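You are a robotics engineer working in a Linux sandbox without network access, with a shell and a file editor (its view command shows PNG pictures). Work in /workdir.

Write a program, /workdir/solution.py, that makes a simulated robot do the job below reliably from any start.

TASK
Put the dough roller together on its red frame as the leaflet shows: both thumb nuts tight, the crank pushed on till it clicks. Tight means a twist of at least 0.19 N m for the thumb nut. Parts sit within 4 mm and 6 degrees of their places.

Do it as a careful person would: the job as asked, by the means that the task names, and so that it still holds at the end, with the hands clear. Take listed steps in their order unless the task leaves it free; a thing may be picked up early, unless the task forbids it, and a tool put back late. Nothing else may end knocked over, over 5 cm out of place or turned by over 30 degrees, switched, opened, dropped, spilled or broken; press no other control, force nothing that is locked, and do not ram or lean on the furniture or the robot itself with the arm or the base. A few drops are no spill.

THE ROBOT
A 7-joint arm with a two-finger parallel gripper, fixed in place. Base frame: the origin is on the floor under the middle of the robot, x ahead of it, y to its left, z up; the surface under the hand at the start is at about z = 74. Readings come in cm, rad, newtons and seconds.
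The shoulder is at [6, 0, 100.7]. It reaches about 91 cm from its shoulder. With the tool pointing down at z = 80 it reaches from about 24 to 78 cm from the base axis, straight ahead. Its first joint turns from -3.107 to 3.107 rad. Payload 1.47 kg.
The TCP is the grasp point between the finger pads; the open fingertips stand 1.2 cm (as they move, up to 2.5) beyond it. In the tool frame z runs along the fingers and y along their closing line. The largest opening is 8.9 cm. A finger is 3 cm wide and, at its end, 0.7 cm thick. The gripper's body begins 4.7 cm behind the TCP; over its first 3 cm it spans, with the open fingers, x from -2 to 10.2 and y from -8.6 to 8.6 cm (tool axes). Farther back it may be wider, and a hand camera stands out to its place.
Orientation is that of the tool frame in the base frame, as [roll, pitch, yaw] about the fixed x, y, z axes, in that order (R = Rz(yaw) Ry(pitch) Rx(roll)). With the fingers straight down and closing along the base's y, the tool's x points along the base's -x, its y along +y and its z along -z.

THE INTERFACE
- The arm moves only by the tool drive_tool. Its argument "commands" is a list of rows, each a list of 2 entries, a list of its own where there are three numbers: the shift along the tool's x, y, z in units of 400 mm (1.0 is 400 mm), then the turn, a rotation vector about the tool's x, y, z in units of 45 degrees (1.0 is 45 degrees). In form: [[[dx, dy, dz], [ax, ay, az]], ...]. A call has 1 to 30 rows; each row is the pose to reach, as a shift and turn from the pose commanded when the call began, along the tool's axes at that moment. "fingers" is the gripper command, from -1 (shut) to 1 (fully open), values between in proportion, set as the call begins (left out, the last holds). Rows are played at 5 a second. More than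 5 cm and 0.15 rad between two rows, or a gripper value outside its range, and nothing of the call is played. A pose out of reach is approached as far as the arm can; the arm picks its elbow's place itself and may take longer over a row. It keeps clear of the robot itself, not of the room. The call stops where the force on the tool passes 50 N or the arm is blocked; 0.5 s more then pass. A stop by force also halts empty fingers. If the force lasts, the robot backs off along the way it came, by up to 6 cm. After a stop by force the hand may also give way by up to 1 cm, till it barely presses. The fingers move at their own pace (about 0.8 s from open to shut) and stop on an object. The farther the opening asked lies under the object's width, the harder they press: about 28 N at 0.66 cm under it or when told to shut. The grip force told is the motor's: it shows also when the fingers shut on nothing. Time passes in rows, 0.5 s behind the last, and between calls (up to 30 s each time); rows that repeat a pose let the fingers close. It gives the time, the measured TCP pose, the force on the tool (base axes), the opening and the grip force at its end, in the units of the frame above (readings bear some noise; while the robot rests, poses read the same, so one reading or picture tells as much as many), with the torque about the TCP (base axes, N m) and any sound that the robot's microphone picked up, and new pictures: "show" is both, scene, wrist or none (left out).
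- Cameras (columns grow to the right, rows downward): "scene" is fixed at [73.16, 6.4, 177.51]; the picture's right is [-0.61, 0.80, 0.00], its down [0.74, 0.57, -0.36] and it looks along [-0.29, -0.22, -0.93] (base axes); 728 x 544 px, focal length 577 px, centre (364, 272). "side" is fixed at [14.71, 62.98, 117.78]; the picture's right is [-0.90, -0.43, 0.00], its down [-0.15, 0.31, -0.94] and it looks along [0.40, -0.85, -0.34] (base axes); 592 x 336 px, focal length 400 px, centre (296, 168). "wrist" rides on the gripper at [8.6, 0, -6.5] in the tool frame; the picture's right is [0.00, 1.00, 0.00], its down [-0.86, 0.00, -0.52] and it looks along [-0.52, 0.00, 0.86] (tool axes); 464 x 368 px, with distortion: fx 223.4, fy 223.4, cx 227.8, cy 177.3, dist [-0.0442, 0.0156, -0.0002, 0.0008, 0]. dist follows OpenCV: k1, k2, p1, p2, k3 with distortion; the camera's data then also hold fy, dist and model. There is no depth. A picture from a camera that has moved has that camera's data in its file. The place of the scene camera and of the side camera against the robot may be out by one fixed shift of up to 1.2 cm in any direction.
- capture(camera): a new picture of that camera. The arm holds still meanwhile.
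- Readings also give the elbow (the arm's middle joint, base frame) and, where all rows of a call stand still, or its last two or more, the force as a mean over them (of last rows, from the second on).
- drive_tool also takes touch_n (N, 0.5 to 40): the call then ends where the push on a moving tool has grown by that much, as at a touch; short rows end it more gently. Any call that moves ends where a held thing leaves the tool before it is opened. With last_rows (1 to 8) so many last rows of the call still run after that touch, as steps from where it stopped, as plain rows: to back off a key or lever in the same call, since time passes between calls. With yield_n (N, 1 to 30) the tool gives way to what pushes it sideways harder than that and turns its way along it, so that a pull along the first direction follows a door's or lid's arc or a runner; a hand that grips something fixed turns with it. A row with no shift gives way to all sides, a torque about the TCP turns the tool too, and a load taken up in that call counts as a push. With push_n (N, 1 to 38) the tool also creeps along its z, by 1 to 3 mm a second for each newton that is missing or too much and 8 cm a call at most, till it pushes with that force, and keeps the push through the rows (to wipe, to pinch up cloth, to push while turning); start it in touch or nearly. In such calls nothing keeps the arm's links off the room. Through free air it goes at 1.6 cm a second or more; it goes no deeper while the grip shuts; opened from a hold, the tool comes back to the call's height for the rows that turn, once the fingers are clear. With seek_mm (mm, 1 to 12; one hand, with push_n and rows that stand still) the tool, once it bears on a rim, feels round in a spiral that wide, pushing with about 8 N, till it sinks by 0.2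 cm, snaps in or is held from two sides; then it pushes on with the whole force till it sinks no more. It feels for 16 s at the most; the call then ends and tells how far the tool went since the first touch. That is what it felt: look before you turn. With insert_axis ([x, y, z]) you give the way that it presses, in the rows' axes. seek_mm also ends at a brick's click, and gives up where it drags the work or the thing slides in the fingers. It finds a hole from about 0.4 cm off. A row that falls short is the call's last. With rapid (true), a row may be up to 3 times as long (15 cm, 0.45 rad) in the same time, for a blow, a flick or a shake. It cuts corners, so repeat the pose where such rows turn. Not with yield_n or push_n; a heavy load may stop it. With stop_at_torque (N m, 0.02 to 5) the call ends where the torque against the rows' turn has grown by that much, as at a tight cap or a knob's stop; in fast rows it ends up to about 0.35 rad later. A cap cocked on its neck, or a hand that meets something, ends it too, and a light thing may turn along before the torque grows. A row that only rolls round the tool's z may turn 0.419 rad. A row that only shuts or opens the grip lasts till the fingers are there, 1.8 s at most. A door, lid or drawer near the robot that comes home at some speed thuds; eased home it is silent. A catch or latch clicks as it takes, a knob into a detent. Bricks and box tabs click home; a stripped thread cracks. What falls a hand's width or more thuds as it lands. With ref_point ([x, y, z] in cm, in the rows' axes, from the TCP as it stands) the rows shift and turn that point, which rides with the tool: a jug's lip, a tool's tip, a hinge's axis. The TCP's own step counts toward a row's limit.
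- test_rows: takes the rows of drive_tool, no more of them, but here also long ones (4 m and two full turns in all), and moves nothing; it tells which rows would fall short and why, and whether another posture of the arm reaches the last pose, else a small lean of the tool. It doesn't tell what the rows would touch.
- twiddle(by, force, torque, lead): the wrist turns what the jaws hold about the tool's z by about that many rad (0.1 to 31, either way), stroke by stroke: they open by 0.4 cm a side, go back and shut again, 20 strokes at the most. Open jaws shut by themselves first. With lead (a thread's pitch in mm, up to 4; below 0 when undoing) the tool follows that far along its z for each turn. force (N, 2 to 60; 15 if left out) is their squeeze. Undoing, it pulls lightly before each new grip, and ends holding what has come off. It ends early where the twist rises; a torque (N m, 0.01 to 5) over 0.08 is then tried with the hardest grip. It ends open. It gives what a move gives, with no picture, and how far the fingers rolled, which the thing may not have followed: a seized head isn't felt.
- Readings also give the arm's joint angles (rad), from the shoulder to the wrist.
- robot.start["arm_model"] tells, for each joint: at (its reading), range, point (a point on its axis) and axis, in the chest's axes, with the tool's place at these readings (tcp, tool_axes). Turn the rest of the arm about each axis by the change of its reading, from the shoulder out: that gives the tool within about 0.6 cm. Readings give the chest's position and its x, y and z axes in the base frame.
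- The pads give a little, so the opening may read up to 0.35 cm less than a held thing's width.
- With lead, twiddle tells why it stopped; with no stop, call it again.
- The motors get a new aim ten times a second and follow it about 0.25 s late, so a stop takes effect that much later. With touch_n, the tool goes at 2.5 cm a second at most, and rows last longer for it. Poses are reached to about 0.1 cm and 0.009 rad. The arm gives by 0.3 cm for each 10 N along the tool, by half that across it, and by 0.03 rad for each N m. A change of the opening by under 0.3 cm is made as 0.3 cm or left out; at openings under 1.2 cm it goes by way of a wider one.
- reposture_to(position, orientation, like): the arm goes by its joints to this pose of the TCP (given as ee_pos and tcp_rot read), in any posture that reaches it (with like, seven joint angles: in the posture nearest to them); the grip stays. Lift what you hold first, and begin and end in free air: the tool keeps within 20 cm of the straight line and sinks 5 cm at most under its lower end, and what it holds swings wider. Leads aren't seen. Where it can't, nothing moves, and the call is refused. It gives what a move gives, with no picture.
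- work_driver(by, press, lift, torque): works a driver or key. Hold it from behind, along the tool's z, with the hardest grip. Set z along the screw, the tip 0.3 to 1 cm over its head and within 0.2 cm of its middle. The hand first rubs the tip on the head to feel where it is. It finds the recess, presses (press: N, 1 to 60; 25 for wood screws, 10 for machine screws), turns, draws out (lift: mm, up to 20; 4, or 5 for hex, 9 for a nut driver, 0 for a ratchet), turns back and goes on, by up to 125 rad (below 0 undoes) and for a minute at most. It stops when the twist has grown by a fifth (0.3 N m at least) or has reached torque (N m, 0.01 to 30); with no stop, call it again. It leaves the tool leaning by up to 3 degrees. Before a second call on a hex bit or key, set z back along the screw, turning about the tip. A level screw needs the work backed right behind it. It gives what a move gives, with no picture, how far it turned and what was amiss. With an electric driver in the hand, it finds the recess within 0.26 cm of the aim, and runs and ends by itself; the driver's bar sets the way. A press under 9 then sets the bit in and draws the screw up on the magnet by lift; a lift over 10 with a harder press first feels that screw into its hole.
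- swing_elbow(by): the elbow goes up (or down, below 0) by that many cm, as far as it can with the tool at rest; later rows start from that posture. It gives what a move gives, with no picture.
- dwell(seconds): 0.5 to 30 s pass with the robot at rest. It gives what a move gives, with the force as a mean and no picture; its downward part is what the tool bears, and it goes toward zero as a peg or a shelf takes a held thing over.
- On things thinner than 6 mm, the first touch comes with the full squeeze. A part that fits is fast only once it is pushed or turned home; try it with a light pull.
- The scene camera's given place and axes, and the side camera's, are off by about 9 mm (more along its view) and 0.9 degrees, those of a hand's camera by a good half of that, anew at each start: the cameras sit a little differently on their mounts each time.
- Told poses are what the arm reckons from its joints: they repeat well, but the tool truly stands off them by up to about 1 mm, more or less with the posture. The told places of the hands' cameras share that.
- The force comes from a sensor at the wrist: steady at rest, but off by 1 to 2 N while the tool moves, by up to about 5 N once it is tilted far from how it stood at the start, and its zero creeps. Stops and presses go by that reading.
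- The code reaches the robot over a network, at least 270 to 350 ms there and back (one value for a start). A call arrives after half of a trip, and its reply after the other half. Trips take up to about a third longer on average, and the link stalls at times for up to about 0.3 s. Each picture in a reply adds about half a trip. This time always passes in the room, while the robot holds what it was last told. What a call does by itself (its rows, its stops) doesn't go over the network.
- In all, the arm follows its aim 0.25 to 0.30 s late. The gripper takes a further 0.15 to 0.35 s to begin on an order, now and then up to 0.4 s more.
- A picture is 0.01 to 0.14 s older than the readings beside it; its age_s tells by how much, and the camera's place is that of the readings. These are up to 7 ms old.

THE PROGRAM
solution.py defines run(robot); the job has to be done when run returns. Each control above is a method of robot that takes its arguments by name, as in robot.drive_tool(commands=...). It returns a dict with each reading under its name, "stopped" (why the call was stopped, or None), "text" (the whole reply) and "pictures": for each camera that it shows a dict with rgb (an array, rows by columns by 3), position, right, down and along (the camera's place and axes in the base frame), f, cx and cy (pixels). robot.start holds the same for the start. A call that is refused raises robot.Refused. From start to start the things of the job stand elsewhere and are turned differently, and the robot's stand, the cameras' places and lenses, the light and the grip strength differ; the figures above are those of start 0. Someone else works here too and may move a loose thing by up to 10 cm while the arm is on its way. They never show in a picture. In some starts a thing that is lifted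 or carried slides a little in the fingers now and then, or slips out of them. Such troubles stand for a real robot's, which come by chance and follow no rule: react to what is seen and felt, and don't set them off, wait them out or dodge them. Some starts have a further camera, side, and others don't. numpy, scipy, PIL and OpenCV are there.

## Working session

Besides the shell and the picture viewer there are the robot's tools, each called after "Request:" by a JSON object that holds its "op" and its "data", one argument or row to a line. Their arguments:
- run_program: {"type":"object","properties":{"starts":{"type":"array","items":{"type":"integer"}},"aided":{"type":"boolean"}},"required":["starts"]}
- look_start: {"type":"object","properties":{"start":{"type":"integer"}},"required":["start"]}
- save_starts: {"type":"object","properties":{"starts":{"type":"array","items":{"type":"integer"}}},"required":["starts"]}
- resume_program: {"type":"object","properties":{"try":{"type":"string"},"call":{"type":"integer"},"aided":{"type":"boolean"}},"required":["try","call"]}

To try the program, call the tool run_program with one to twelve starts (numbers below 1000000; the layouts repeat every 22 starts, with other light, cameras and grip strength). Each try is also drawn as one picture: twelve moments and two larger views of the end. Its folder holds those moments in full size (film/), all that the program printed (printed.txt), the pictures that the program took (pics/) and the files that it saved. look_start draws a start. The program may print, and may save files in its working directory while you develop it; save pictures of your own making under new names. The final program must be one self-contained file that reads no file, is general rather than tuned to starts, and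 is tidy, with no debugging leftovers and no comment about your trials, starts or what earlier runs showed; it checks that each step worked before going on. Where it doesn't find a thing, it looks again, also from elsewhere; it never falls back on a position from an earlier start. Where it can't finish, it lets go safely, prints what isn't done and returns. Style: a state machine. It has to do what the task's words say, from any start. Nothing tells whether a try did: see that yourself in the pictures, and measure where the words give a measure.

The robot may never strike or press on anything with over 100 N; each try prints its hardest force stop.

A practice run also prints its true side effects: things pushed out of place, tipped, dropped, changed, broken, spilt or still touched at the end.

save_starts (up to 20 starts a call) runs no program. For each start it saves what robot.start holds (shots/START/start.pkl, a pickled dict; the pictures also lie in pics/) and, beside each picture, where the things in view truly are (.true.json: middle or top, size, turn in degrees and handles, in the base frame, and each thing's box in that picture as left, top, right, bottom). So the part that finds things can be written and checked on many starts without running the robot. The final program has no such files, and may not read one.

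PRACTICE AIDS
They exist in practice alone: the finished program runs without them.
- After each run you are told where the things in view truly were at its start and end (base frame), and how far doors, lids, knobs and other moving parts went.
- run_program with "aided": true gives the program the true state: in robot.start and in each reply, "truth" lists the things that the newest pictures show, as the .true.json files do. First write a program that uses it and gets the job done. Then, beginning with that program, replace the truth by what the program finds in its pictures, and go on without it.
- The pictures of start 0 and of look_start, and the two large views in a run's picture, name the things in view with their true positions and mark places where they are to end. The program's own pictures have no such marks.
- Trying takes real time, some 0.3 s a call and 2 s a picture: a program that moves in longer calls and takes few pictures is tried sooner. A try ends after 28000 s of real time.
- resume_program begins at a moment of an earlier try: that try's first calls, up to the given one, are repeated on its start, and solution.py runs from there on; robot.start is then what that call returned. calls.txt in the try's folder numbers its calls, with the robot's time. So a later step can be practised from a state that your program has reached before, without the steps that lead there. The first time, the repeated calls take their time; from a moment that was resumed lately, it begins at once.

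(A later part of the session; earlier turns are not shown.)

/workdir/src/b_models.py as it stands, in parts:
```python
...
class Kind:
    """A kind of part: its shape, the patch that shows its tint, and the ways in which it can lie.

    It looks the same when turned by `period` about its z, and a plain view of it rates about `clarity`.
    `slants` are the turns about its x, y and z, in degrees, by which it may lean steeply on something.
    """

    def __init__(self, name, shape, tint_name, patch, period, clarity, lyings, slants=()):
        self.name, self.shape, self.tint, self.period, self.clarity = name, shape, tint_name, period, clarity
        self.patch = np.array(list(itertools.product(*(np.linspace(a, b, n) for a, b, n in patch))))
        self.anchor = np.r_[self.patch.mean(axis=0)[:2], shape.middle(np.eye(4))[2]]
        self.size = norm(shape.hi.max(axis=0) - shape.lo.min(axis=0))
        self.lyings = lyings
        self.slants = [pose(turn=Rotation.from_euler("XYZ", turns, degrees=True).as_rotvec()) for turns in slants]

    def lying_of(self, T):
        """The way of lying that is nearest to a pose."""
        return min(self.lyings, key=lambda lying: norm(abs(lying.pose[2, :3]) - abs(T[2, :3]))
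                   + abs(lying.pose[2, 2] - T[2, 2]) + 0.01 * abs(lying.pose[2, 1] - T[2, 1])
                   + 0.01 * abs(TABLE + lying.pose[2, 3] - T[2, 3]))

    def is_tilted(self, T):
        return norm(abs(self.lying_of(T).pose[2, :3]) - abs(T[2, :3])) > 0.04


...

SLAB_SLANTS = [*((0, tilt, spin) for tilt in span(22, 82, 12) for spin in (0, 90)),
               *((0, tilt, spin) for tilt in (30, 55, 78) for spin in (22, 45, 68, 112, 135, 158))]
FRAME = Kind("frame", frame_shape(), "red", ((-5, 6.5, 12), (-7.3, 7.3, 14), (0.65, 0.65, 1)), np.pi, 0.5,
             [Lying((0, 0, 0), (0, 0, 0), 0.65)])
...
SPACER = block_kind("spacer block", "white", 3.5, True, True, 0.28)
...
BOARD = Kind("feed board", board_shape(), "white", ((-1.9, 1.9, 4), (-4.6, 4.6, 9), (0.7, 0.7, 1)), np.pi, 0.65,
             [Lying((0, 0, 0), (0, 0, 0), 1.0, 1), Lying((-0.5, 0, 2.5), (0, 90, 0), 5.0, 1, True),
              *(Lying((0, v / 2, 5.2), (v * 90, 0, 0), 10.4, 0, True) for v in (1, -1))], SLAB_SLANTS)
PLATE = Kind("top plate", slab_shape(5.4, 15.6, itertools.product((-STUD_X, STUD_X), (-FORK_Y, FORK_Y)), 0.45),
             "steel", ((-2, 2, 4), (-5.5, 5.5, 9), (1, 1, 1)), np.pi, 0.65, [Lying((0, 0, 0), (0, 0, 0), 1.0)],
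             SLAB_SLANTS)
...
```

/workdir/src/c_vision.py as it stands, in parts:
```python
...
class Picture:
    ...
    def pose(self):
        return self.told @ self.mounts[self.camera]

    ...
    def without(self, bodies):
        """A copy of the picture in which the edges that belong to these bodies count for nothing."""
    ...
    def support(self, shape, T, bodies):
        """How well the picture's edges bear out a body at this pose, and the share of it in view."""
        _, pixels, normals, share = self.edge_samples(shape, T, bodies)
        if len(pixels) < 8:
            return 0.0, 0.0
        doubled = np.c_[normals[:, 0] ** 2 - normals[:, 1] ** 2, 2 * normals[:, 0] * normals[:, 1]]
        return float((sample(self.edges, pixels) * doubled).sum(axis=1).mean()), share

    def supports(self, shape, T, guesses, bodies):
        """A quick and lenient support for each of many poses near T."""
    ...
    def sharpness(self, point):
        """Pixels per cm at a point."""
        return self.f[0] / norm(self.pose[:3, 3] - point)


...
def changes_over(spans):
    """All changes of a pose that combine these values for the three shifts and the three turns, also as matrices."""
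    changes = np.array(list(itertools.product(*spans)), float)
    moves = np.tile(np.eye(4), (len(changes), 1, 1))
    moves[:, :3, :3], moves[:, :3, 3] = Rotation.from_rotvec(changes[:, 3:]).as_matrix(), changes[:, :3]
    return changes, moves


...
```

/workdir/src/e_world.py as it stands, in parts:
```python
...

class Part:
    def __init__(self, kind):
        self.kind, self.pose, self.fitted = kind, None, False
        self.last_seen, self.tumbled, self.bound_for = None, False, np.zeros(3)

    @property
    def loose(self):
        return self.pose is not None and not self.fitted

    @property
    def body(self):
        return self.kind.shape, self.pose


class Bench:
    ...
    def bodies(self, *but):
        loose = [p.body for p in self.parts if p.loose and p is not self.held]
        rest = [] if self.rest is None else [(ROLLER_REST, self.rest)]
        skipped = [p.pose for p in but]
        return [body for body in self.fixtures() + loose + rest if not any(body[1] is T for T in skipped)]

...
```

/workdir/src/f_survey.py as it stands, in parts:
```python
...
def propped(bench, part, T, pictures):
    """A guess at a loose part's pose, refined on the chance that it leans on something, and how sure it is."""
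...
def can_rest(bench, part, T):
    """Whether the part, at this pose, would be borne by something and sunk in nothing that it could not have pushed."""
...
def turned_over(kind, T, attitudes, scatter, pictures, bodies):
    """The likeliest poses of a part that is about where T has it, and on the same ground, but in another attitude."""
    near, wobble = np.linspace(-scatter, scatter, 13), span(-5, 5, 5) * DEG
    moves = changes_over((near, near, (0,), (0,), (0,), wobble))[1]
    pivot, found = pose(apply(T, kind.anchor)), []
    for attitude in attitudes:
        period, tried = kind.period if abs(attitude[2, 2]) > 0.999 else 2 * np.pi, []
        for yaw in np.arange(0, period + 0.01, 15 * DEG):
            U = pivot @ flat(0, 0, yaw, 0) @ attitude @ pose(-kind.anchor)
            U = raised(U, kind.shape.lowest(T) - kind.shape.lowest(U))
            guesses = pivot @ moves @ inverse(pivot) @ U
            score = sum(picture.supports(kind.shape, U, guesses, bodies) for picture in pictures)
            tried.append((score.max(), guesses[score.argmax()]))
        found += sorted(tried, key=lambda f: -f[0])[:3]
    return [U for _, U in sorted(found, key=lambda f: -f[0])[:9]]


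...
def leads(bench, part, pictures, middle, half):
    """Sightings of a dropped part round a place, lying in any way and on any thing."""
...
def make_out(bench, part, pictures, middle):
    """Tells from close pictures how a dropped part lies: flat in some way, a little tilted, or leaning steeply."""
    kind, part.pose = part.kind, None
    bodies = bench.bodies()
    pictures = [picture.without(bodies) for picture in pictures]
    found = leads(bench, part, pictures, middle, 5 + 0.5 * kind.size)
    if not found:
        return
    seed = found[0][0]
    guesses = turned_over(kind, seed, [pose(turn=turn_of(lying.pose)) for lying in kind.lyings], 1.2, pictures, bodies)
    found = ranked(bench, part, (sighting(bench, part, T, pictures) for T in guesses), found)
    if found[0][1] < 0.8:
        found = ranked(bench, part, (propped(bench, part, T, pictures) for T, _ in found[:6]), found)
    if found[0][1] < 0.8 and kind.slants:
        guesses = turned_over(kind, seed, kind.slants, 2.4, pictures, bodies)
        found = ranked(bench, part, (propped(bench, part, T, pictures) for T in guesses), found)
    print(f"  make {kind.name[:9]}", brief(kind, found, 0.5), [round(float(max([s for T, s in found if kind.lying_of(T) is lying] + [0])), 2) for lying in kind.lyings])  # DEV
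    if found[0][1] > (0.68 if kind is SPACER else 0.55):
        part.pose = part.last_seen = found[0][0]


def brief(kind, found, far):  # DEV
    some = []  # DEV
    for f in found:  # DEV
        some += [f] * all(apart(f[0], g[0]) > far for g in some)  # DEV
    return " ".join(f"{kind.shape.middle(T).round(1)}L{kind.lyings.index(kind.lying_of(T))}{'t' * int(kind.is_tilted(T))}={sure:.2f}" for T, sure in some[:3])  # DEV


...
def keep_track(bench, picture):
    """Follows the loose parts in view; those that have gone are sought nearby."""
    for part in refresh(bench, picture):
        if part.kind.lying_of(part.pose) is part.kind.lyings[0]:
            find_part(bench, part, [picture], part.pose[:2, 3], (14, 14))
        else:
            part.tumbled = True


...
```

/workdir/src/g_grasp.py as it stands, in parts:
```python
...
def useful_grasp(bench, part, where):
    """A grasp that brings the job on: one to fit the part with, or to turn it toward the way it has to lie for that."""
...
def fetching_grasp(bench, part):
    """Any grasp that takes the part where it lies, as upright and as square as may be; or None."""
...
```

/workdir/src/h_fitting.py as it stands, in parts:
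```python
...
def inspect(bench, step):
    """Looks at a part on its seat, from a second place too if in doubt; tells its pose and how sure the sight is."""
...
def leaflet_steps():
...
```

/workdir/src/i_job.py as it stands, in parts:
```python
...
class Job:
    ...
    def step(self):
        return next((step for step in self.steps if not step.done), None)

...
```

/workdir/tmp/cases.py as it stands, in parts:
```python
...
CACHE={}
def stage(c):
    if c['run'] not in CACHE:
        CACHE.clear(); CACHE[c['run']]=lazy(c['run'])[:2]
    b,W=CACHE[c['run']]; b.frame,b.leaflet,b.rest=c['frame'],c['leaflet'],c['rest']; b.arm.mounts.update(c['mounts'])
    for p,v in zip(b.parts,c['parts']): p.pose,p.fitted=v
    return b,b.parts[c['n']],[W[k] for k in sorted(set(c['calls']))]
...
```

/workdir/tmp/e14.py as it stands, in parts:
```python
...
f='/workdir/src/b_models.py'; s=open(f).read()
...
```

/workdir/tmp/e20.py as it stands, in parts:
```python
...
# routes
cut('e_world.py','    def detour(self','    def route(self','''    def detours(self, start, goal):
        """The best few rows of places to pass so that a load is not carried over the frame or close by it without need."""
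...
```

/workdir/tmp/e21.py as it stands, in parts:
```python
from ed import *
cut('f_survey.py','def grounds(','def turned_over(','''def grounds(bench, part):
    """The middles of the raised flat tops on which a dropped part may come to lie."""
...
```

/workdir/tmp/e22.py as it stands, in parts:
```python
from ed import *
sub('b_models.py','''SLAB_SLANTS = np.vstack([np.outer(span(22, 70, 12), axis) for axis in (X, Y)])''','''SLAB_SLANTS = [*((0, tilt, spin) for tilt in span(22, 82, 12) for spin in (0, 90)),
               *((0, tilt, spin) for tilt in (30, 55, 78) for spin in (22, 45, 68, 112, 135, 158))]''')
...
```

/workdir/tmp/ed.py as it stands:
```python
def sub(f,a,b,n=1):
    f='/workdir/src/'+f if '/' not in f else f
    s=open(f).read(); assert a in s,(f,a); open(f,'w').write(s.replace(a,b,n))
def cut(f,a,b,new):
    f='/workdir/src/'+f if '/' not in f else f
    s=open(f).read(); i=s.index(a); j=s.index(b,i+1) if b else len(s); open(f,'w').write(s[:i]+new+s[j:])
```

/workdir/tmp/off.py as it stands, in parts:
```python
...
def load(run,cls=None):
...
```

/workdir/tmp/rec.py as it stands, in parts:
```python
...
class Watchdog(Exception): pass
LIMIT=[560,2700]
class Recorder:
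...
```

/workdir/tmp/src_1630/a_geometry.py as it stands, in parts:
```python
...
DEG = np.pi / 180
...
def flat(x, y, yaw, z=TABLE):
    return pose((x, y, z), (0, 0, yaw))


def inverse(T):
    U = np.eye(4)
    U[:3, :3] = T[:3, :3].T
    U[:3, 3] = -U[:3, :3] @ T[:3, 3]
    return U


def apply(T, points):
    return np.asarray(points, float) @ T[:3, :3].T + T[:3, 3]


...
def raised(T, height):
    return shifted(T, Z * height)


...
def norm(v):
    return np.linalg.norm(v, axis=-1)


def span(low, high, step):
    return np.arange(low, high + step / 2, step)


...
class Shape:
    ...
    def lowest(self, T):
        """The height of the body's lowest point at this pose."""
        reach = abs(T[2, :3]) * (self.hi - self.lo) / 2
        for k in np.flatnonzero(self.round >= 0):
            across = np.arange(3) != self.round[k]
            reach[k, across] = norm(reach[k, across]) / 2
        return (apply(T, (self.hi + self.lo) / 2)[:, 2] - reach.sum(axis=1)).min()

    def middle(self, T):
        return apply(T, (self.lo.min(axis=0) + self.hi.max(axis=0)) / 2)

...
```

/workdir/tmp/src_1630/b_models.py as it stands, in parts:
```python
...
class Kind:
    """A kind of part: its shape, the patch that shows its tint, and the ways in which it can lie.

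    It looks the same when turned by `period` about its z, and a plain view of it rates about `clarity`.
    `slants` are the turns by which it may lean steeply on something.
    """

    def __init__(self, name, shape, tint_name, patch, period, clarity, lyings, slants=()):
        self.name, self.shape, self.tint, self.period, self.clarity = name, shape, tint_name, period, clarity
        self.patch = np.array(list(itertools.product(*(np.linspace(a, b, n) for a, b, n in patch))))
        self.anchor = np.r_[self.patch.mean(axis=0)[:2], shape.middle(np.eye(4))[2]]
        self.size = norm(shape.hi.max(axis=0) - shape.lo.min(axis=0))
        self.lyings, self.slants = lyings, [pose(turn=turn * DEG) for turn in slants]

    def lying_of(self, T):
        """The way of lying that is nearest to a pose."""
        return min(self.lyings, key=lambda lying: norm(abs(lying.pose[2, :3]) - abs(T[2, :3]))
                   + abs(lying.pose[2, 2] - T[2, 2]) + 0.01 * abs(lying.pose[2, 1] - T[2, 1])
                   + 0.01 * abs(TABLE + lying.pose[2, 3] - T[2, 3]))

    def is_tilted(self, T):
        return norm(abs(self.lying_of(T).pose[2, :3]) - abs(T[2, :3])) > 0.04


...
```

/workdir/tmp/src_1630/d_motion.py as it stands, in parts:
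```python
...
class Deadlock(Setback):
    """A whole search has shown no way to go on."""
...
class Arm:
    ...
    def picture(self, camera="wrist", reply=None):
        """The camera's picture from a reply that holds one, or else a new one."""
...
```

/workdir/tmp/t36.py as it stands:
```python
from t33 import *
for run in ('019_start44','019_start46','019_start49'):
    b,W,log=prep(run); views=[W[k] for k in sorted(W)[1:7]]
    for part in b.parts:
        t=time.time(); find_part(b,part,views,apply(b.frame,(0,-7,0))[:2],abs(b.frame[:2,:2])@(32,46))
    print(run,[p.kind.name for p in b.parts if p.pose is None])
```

```bash
cd /workdir/tmp; cat > t46.py <<'E'
from cases import *
cs=pickle.load(open('cases.pkl','rb'))
for n in (158,168):
    c=cs[n]; b,part,views=stage(c); part.pose=None; bodies=b.bodies(); pics=[p.without(bodies) for p in views]; t=c['truth']; print(t)
    best=[]
    for tilt in (75,105):
      for spin in range(0,180,15):
        for yaw in (t['yaw']+k*30 for k in range(12)):
            T=pose(t['centre'])@flat(0,0,yaw*DEG,0)@pose(turn=(0,tilt*DEG,0))@pose(turn=(0,0,spin*DEG))@pose((0,0,-.5))
            best.append((sum(p.supports(BOARD.shape,T,T[None],bodies)[0] for p in pics),tilt,spin,yaw,T))
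    best.sort(key=lambda f:-f[0])
    for s,tilt,spin,yaw,T in best[:12]:
        U,sure=propped(b,part,T,pics); print(round(s,2),tilt,spin,yaw,BOARD.shape.middle(U),U[2,:3],round(sure,2),can_rest(b,part,U),round(BOARD.shape.lowest(U),2))
    found=leads(b,part,pics,c['P'][:2],5+.5*BOARD.size); print(brief(BOARD,found,.5))
E
python3 t46.py
```

```text
{'name': 'feed board', 'centre': [51.4, -9.6, 79.7], 'size': [10.4, 5.0, 1.0], 'yaw': 118.0, 'tilt': 105, 'foot_top_z': [74.0, 85.4]}
0.34 75 60 178.0 [51.325 -9.713 79.753] [-0.411  0.874  0.259] 0.5 True 74.05
0.31 75 75 178.0 [51.325 -9.714 79.753] [-0.411  0.874  0.259] 0.5 True 74.05
0.31 105 120 358.0 [51.321 -9.715 79.746] [ 0.411  0.874 -0.259] 0.53 True 74.04
0.29 105 105 358.0 [51.322 -9.715 79.745] [ 0.411  0.874 -0.259] 0.53 True 74.04
0.25 75 15 178.0 [51.327 -9.724 79.702] [-0.943  0.227  0.243] 0.11 False 76.04
0.23 75 45 178.0 [ 51.388 -10.03   79.755] [-0.536  0.794  0.286] 0.36 True 74.14
0.22 105 165 358.0 [51.35  -9.721 79.707] [ 0.942  0.228 -0.246] 0.1 False 76.04
0.22 75 30 178.0 [51.196 -9.914 79.611] [-0.786  0.557  0.267] 0.1 True 74.61
0.2 75 165 178.0 [51.441 -9.307 79.876] [0.855 0.425 0.296] 0.03 False 75.38
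0.2 75 0 178.0 [ 51.35  -10.017  79.728] [-0.966  0.085  0.244] 0.11 False 76.75
0.19 105 150 358.0 [ 51.218 -10.256  79.682] [ 0.741  0.627 -0.24 ] 0.18 False 74.45
0.19 75 150 178.0 [51.417 -8.723 79.522] [0.769 0.547 0.33 ] 0.01 True 74.59
[52.  -9.3 77.3]L1=0.21 [ 51.  -10.2  77.2]L1=0.19 [51.3 -5.4 80. ]L3=0.16
{'name': 'feed board', 'centre': [51.4, -9.6, 79.7], 'size': [10.4, 5.0, 1.0], 'yaw': 118.0, 'tilt': 105, 'foot_top_z': [74.0, 85.4]}
0.32 105 120 358.0 [51.319 -9.725 79.753] [ 0.412  0.874 -0.259] 0.63 True 74.05
0.31 75 60 178.0 [51.323 -9.726 79.755] [-0.412  0.874  0.259] 0.63 True 74.05
0.21 75 75 178.0 [51.323 -9.726 79.755] [-0.412  0.874  0.259] 0.63 True 74.05
0.2 105 105 358.0 [51.319 -9.725 79.753] [ 0.412  0.874 -0.259] 0.63 True 74.05
0.11 105 60 208.0 [51.57  -9.538 80.25 ] [-0.435  0.881 -0.186] 0.06 True 74.49
0.1 75 120 388.0 [51.552 -9.545 80.226] [0.415 0.886 0.207] 0.03 True 74.48
0.1 105 60 178.0 [50.665 -9.168 79.11 ] [-0.479  0.874 -0.082] 0.05 False 73.33
0.09 105 90 328.0 [51.283 -9.342 80.06 ] [ 0.048  0.946 -0.321] -0.01 True 74.86
0.09 105 165 358.0 [ 51.22  -10.043  79.382] [ 0.925  0.296 -0.238] 0.02 False 75.41
0.09 75 90 178.0 [51.394 -9.033 80.265] [-0.138  0.954  0.268] 0.06 True 74.83
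0.09 75 15 178.0 [51.037 -9.86  79.655] [-0.947  0.237  0.215] 0.06 False 75.94
0.09 75 90 148.0 [51.293 -9.389 79.95 ] [-0.046  0.944  0.326] 0.02 True 74.76
[51.4 -6.9 79.2]L3=0.21 [50.5 -7.  76.5]L1=0.21 [52.  -9.1 77.3]L1=0.17
```

```bash
cd /workdir/tmp; cat > t47.py <<'E'
from cases import *
cs=pickle.load(open('cases.pkl','rb'))
sel=[158,168,127,128]+[n for n,c in enumerate(cs) if c['close'] and (c['truth']['name']=='crank' and n<120 or c['truth']['name'].startswith('long') and n<120)]
for n in sel:
    c=cs[n]; b,part,views=stage(c); part.pose=None; bodies=b.bodies(); pics=[p.without(bodies) for p in views]; t=c['truth']; kind=part.kind
    found=leads(b,part,pics,c['P'][:2],5+.5*kind.size); seed=found[0][0]
    for sig,sc in ((0.01,2.4),(2,3),(3.5,3)):
        soft=[copy.copy(p) for p in pics]
        for p in soft: p.soft_edges=cv2.GaussianBlur(p.soft_edges,(0,0),sig)
        t0=time.time(); g=turned_over(kind,seed,kind.slants,sc,soft,bodies); r=[propped(b,part,T,pics) for T in g]
        print(n,kind.name[:5],sig,' '.join(f"{s:.2f}{'*'*int(norm(kind.shape.middle(T)-t['centre'])<.6)}" for T,s in r),f'{time.time()-t0:.0f}s',flush=True)
E
timeout 550 python3 t47.py
```

```text
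158 feed  0.01 0.06 0.17 0.05 0.16 0.18 0.12 0.07 0.07 0.10 12s
158 feed  2 0.06 0.00 0.22 0.13 0.07 0.07 0.08 -0.00 0.09 14s
158 feed  3.5 0.03 0.00 0.22 0.07 0.07 0.08 0.13 0.06 0.05 11s
168 feed  0.01 -0.03 -0.07 -0.03 0.01 0.03 0.01 -0.09 0.09 0.13 12s
168 feed  2 -0.08 -0.08 -0.03 -0.09 -0.08 0.02 0.00 -0.00 0.08 13s
168 feed  3.5 -0.08 0.23 -0.08 -0.09 0.00 -0.03 -0.00 0.08 0.02 12s
127 long- 0.01 0.71* 0.71* 0.09 0.09 0.71* 0.71* -0.01 -0.01 0.07 8s
127 long- 2 0.72* 0.72* 0.10 0.10 0.71* 0.71* 0.12 -0.02 -0.02 9s
127 long- 3.5 0.72* 0.72* 0.10 0.10 0.12 0.71* 0.71* -0.02 -0.02 9s
128 long- 0.01 -0.04 0.01 -0.12 -0.12 -0.12 0.79* 0.79* -0.12 0.00 9s
128 long- 2 0.79* 0.79* -0.12 -0.12 0.01 -0.12 -0.02 -0.05 0.00 9s
128 long- 3.5 -0.12 -0.12 0.01 0.79* 0.79* -0.02 -0.05 -0.05 -0.03 7s
58 crank 0.01 0.59 0.59 0.84* 0.55 0.60 -0.12 0.41 0.59 0.84* 7s
58 crank 2 0.64 0.54 0.84* 0.84* 0.59 0.60 0.37 0.24 0.13 8s
58 crank 3.5 0.54 0.54 0.84* 0.84* 0.38 0.60 0.75 0.59 -0.12 9s
60 crank 0.01 0.56 0.89* 0.89* -0.12 0.23 0.70 0.70 0.04 0.35 8s
60 crank 2 0.57 0.89* 0.69 0.69 0.26 -0.06 0.48 0.36 0.01 8s
60 crank 3.5 0.57 0.89* 0.69 0.69 -0.05 -0.06 0.35 0.00 -0.02 7s
93 crank 0.01 1.00* 0.39 0.23 1.00* 1.00* 0.50 1.00* 0.33 0.45 7s
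93 crank 2 1.00* 1.00* 1.00* 1.00* 1.00* 1.00* 0.22 0.22 0.50 8s
93 crank 3.5 1.00* 1.00* 1.00* 1.00* 1.00* 1.00* 0.40 0.39 1.00* 8s
103 long- 0.01 -0.05 0.15 0.13 -0.06 0.04 0.77* -0.06 0.69* 0.78* 10s
103 long- 2 0.76* -0.01 -0.06 0.57* 0.04 -0.05 0.24 -0.05 -0.08 9s
103 long- 3.5 0.57* -0.01 0.76* 0.06 -0.06 -0.06 0.22 -0.08 -0.08 7s
```

```bash
cd /workdir/tmp; cat > t48.py <<'E'
from cases import *
cs=pickle.load(open('cases.pkl','rb'))
for n in (158,168):
    c=cs[n]; b,part,views=stage(c); part.pose=None; bodies=b.bodies(); pics=[p.without(bodies) for p in views]; t=c['truth']; kind=part.kind
    found=leads(b,part,pics,c['P'][:2],5+.5*kind.size); T=found[0][0]; print(kind.shape.middle(T),kind.shape.lowest(T))
    true=propped(b,part,pose(t['centre'])@flat(0,0,358*DEG,0)@pose(turn=(0,105*DEG,0))@pose(turn=(0,0,120*DEG))@pose((0,0,-.5)),pics)[0]
    print('true',[p.supports(kind.shape,true,true[None],bodies) for p in pics],[p.support(kind.shape,true,bodies) for p in pics],[p.sharpness(true[:3,3]) for p in pics])
    near, wobble = np.linspace(-2.4, 2.4, 13), span(-5, 5, 5) * DEG
    moves = changes_over((near, near, (0,), (0,), (0,), wobble))[1]
    pivot=pose(apply(T, kind.anchor)); tried=[]
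    for k,attitude in enumerate(kind.slants):
        for yaw in np.arange(0, 6.28, 15 * DEG):
            U = pivot @ flat(0, 0, yaw, 0) @ attitude @ pose(-kind.anchor)
            U = raised(U, kind.shape.lowest(T) - kind.shape.lowest(U))
            guesses = pivot @ moves @ inverse(pivot) @ U
            score = sum(picture.supports(kind.shape, U, guesses, bodies) for picture in pics)
            G=guesses[score.argmax()]
            tried.append((score.max(),k,round(yaw/DEG),[round(p.support(kind.shape,G,bodies)[1],2) for p in pics],round(norm(kind.shape.middle(G)-t['centre']),1),round(np.arccos(abs(G[:3,2]@true[:3,2]))/DEG),round(np.arccos(abs(G[:3,1]@true[:3,1]))/DEG)))
    tried.sort(key=lambda f:-f[0])
    for i,f in enumerate(tried):
        if i<6 or max(f[5:])<14: print(i,f)
E
timeout 550 python3 t48.py | sed 's/np.float64//g'
```

```text
[51.955 -9.339 77.3  ] 74.8
true [array([0.261]), array([0.203])] [(0.46640289231983245, (0.9880239520958084)), (0.3105421137586012, (0.5891472868217055))] [(11.955778441378884), (12.081774463574273)]
0 ((0.3772259688894619), 24, 180, [(0.87), (0.97)], (3.3), 4, 44)
1 ((0.3327580280456016), 11, 180, [(0.92), (0.98)], (2.4), 7, 26)
2 ((0.3211067389883326), 28, 180, [(0.77), (0.85)], (1.6), 3, 71)
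3 ((0.309466298812446), 29, 180, [(0.96), (0.85)], (1.7), 7, 85)
4 ((0.3050893006364377), 25, 180, [(0.87), (0.65)], (0.8), 3, 19)
5 ((0.30262582466263344), 11, 165, [(0.98), (0.99)], (0.8), 15, 24)
9 ((0.28664947336524293), 26, 180, [(0.93), (0.48)], (2.6), 3, 4)
11 ((0.2737827855856288), 26, 165, [(0.99), (0.62)], (2.1), 13, 8)
[51.429 -6.933 79.2  ] 74.0
true [array([0.305]), array([0.234])] [(0.5352431371367616, (0.9940119760479041)), (0.4376038807108706, (1.0))] [(13.280438368470882), (10.828620308663599)]
0 ((0.46572375226462615), 25, 165, [(0.74), (0.77)], (5.6), 18, 27)
1 ((0.3848730571129829), 10, 165, [(0.76), (0.74)], (6.4), 15, 69)
2 ((0.38072676294602237), 24, 165, [(0.61), (0.75)], (5.4), 13, 47)
3 ((0.37195018838536936), 28, 165, [(0.86), (0.76)], (5.2), 13, 67)
4 ((0.3572297578582192), 28, 345, [(0.98), (0.59)], (5.6), 28, 33)
5 ((0.32400919368064285), 10, 345, [(0.96), (0.96)], (5.8), 24, 67)
27 ((0.24439568659746785), 26, 180, [(0.95), (0.96)], (0.3), 7, 5)
64 ((0.17379512358420546), 26, 195, [(0.86), (0.8)], (1.4), 12, 6)
```

```bash
cd /workdir/tmp; cat > e23.py <<'E'
from ed import *
sub('f_survey.py','''    return [U for _, U in sorted(found, key=lambda f: -f[0])[:9]]''','''    return [U for _, U in sorted(found, key=lambda f: -f[0])[:max(9, len(attitudes))]]''')
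sub('f_survey.py','''    if found[0][1] > (0.68 if kind is SPACER else 0.55):''','''    if found[0][1] > (0.68 if kind is SPACER else 0.55) - 0.1 * part.elusive:''')
sub('f_survey.py','''    part.tumbled = True
    raise Deadlock("the %s is not''','''    part.tumbled = part.elusive = True
    raise Deadlock("the %s is not''')
sub('e_world.py','''        self.last_seen, self.tumbled, self.bound_for = None, False, np.zeros(3)''','''        self.last_seen, self.bound_for = None, np.zeros(3)
        self.tumbled = self.elusive = False''')
sub('e_world.py','''class Part:
''','''class Part:
    """A part of the kit. It is `tumbled` when it may lie in any way, and `elusive` once a whole search has missed it."""

''')
E
python3 e23.py; timeout 300 python3 t43.py 158,168 v; cat t44.py | head -30
```

```text
158 BAD start67 (152, 153) C [51.4, -9.6, 79.7] 105 err 99.0 26s feed boar [51.4 -8.2 80. ]L3=0.24 [51.4 -8.1 80. ]L3=0.22 [52.  -9.3 77.3]L1=0.21 [0.11, 0.21, 0.24, 0.24]
168 BAD start67 (253, 254) C [51.4, -9.6, 79.7] 105 err 99.0 20s feed boar [51.5 -7.3 80.6]L3t=0.30 [51.2 -6.6 79.5]L3t=0.30 [51.4 -7.1 79.9]L3t=0.26 [0.14, 0.21, 0.3, 0.3]
feed 0.24 feed 0.3
bad 2 46
from cases import *
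cs=pickle.load(open('cases.pkl','rb')); c=cs[int(sys.argv[1])]; b,part,_=stage(c); W=CACHE[c['run']][1]; log=W.log
ks=[k for k in W.keys_ if int(sys.argv[2])<=k<=int(sys.argv[3])]; ims=[]
for i,j in zip(ks,ks[1:]):
    if j-i>3 or min(log[k-1][2].get('opening',0) for k in (i,j))<8.5: continue
    P,miss,s=meet(W[i],W[j])
    if miss>1.5 or not 10<s<26: continue
    tr=log[i-1][2]['truth']+log[j-1][2]['truth']
    for p in b.parts:
        if p.kind in (BOARD,PLATE) and p.loose:
            t=min((t for t in tr if t['name']==p.kind.name),key=lambda t:norm(p.kind.shape.middle(p.pose)-t['centre']),default=None)
            if t and 0.4<norm(p.kind.shape.middle(p.pose)-t['centre'])<4: p.pose=flat(*t['centre'][:2],(t['yaw']-90)*DEG)
    print(i,j,P.round(1),end=' '); make_out(b,part,[W[i],W[j]],P[:2])
    if part.pose is not None:
        for k in (i,j): im=cv2.resize(crop(draw(W[k],[part.body],4),W[k],part.kind.shape.middle(part.pose),50,4),(300,300)); cv2.putText(im,str(k),(5,20),0,.7,(0,255,255),2); ims.append(im)
if ims:
    while len(ims)%6: ims.append(0*ims[0])
    cv2.imwrite('m.jpg',np.vstack([np.hstack(ims[k:k+6]) for k in range(0,len(ims),6)]))
```

```bash
cd /workdir/tmp; cat > e24.py <<'E'
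from ed import *
sub('f_survey.py','[:max(9, len(attitudes))]]','[:max(9, 2 * len(attitudes))]]')
sub('f_survey.py','if found[0][1] < 0.8 and kind.slants:','if found[0][1] < (0.65 if kind in (BOARD, PLATE) else 0.8) and kind.slants:')
E
python3 e24.py; (timeout 500 python3 t43.py 158,168,164,58,103 v) & (timeout 280 python3 t36.py 2>&1 | tail -8; cat > t49.py <<'E'
from cases import *
cs=pickle.load(open('cases.pkl','rb'))
c=cs[144]; b,part,views=stage(c); W=CACHE[c['run']][1]; print([k for k in W.keys_ if 178<k<190],c['truth'])
steps=leaflet_steps(); step=steps[10]; step.seat=pose(step.place); ks=[k for k in W.keys_ if 178<k<186][-2:]; it=iter(ks)
b.look=lambda *a:W[next(it)]; b.arm.aim=W[ks[0]].tool
U,s=inspect(b,step); print(PLATE.shape.middle(U),s)
part.pose=U; g=useful_grasp(b,part,U); print(g and pol(b,U@g.tool),g and g.opening); g=fetching_grasp(b,part); print(g and pol(b,U@g.tool))
part.pose=None; bodies=b.bodies(); print(brief(PLATE,leads(b,part,[v.without(bodies) for v in views],c['P'][:2],24),3))
E
python3 t49.py); wait
```

```text
58 ok  start55 (549, 550) C [78.4, -32.9, 76.4] 84 err 0.2 17s crank [ 78.5 -32.9  76.5]L1t=0.84 [ 78.  -33.7  77.2]L1t=0.75 [ 79.2 -33.   74.9]L1=0.65 [0.48, 0.84]
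103 ok  start57 (105, 106) C [50.2, 8.8, 80.9] 53 err 0.1 22s long-axle [50.3  8.9 81. ]L0t=0.78 [45.8  6.8 75.6]L1=0.43 [47.4 24.1 76.4]L0=0.20 [0.78, 0.43]
158 BAD start67 (152, 153) C [51.4, -9.6, 79.7] 105 err 99.0 26s feed boar [51.4 -8.2 80. ]L3=0.24 [51.4 -8.1 80. ]L3=0.22 [52.  -9.3 77.3]L1=0.21 [0.11, 0.21, 0.24, 0.24]
164 ok  start67 (207, 208) C [69.4, -23.4, 75.6] 13 err 0.2 6s feed boar [ 69.3 -23.5  75.6]L0t=0.74 [ 68.8 -23.5  74.5]L0=0.49 [ 70.  -23.8  74.5]L0=0.29 [0.74, 0.25, 0.09, 0.04]
168 BAD start67 (253, 254) C [51.4, -9.6, 79.7] 105 err 99.0 27s feed boar [51.5 -7.3 80.6]L3t=0.30 [51.2 -6.6 79.5]L3t=0.30 [51.4 -7.1 79.9]L3t=0.26 [0.14, 0.21, 0.3, 0.3]
crank0.84 feed 0.24 feed 0.3 feed 0.74 long-0.78
bad 2 100
019_start44 []
  find feed boar 0.70 [69.  16.6 74. ]
019_start46 []
019_start49 []
[184, 185, 186, 187, 188, 189] {'name': 'top plate', 'centre': [65.2, -8.1, 89.1], 'size': [15.6, 5.4, 1.0], 'yaw': 88.0, 'tilt': 13, 'foot_top_z': [87.4, 90.8]}
  seated [-0.48  0.37  1.69] [  4.1 -13.1  -2. ] sure 1.03
  seated [-0.48  0.38  1.71] [  4.1 -12.8  -2.1] sure 0.99
[65.4   -7.999 89.092] 0.9891846643850577
[60, 96, 12, 6] 6.9
[60, 96, 12, 6]
[65.7 -7.2 88.8]L0=0.23 [59.7 -4.5 82.9]L0=0.19 [54.1 -1.9 82.9]L0=0.18
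```

```bash
cd /workdir/tmp; cat > t48.py <<'E'
from cases import *
cs=pickle.load(open('cases.pkl','rb'))
for n in (168,158):
    c=cs[n]; b,part,views=stage(c); part.pose=None; bodies=b.bodies(); pics=[p.without(bodies) for p in views]; t=c['truth']; kind=part.kind
    found=leads(b,part,pics,c['P'][:2],5+.5*kind.size); T=found[0][0]
    true=propped(b,part,pose(t['centre'])@flat(0,0,358*DEG,0)@pose(turn=(0,105*DEG,0))@pose(turn=(0,0,120*DEG))@pose((0,0,-.5)),pics)[0]
    for i,G in enumerate(turned_over(kind,T,kind.slants,2.4,pics,bodies)):
        a=[round(np.arccos(abs(G[:3,k]@true[:3,k]))/DEG) for k in (2,1)]
        if max(a)<25: U,s=propped(b,part,G,pics); print(n,i,a,(kind.shape.middle(G)-t['centre']).round(1),'->',(kind.shape.middle(U)-t['centre']).round(1),round(s,2),kind.lyings.index(kind.lying_of(U)))
E
timeout 550 python3 t48.py | sed 's/np.float64//g'
```

```text
168 12 [18, 10] [-2.4  5.1  0. ] -> [-2.4  5.4 -0.2] 0.01 2
168 22 [15, 24] [-2.4  3.9 -0.5] -> [-2.3  3.6 -0.3] -0.03 2
168 35 [21, 22] [ 1.6  0.7 -0.7] -> [1.6 0.6 0. ] -0.02 2
158 4 [3, 19] [-0.2 -0.5  0.5] -> [-0.3 -0.5  0.3] 0.18 2
158 5 [15, 24] [-0.6  0.3  0.3] -> [-0.8  0.8  0.6] 0.12 2
158 10 [3, 4] [-1.   2.3  0.8] -> [-0.4  2.3  1.5] 0.09 2
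158 12 [13, 8] [-0.2  1.9  0.8] -> [-0.5  1.5  1.1] 0.01 2
158 18 [9, 23] [-1.4  1.9  0.2] -> [-1.7  2.7  0.9] 0.01 2
158 23 [17, 8] [1.  0.7 0.8] -> [1.  0.7 0.1] 0.07 2
```

```bash
cd /workdir/tmp; cat > e25.py <<'E'
from ed import *
sub('f_survey.py','[:max(9, 2 * len(attitudes))]]','[:max(9, len(attitudes))]]')
cut('b_models.py','SLAB_SLANTS =','FRAME = Kind','SLAB_SLANTS = np.vstack([np.outer(span(22, 82, 12), axis) for axis in (X, Y)])\n')
sub('b_models.py','''        self.lyings = lyings
        self.slants = [pose(turn=Rotation.from_euler("XYZ", turns, degrees=True).as_rotvec()) for turns in slants]''','''        self.lyings, self.slants = lyings, [pose(turn=turn * DEG) for turn in slants]''')
sub('b_models.py','`slants` are the turns about its x, y and z, in degrees, by which it may lean steeply on something.','`slants` are the turns by which it may lean steeply on something.')
E
python3 e25.py; cd ..; sed -i 's/^LIMIT=\[560,2700\]/LIMIT=[620,2900]/' tmp/rec.py; tmp/build.sh tmp/d3.py
```

```text
(no output)
```

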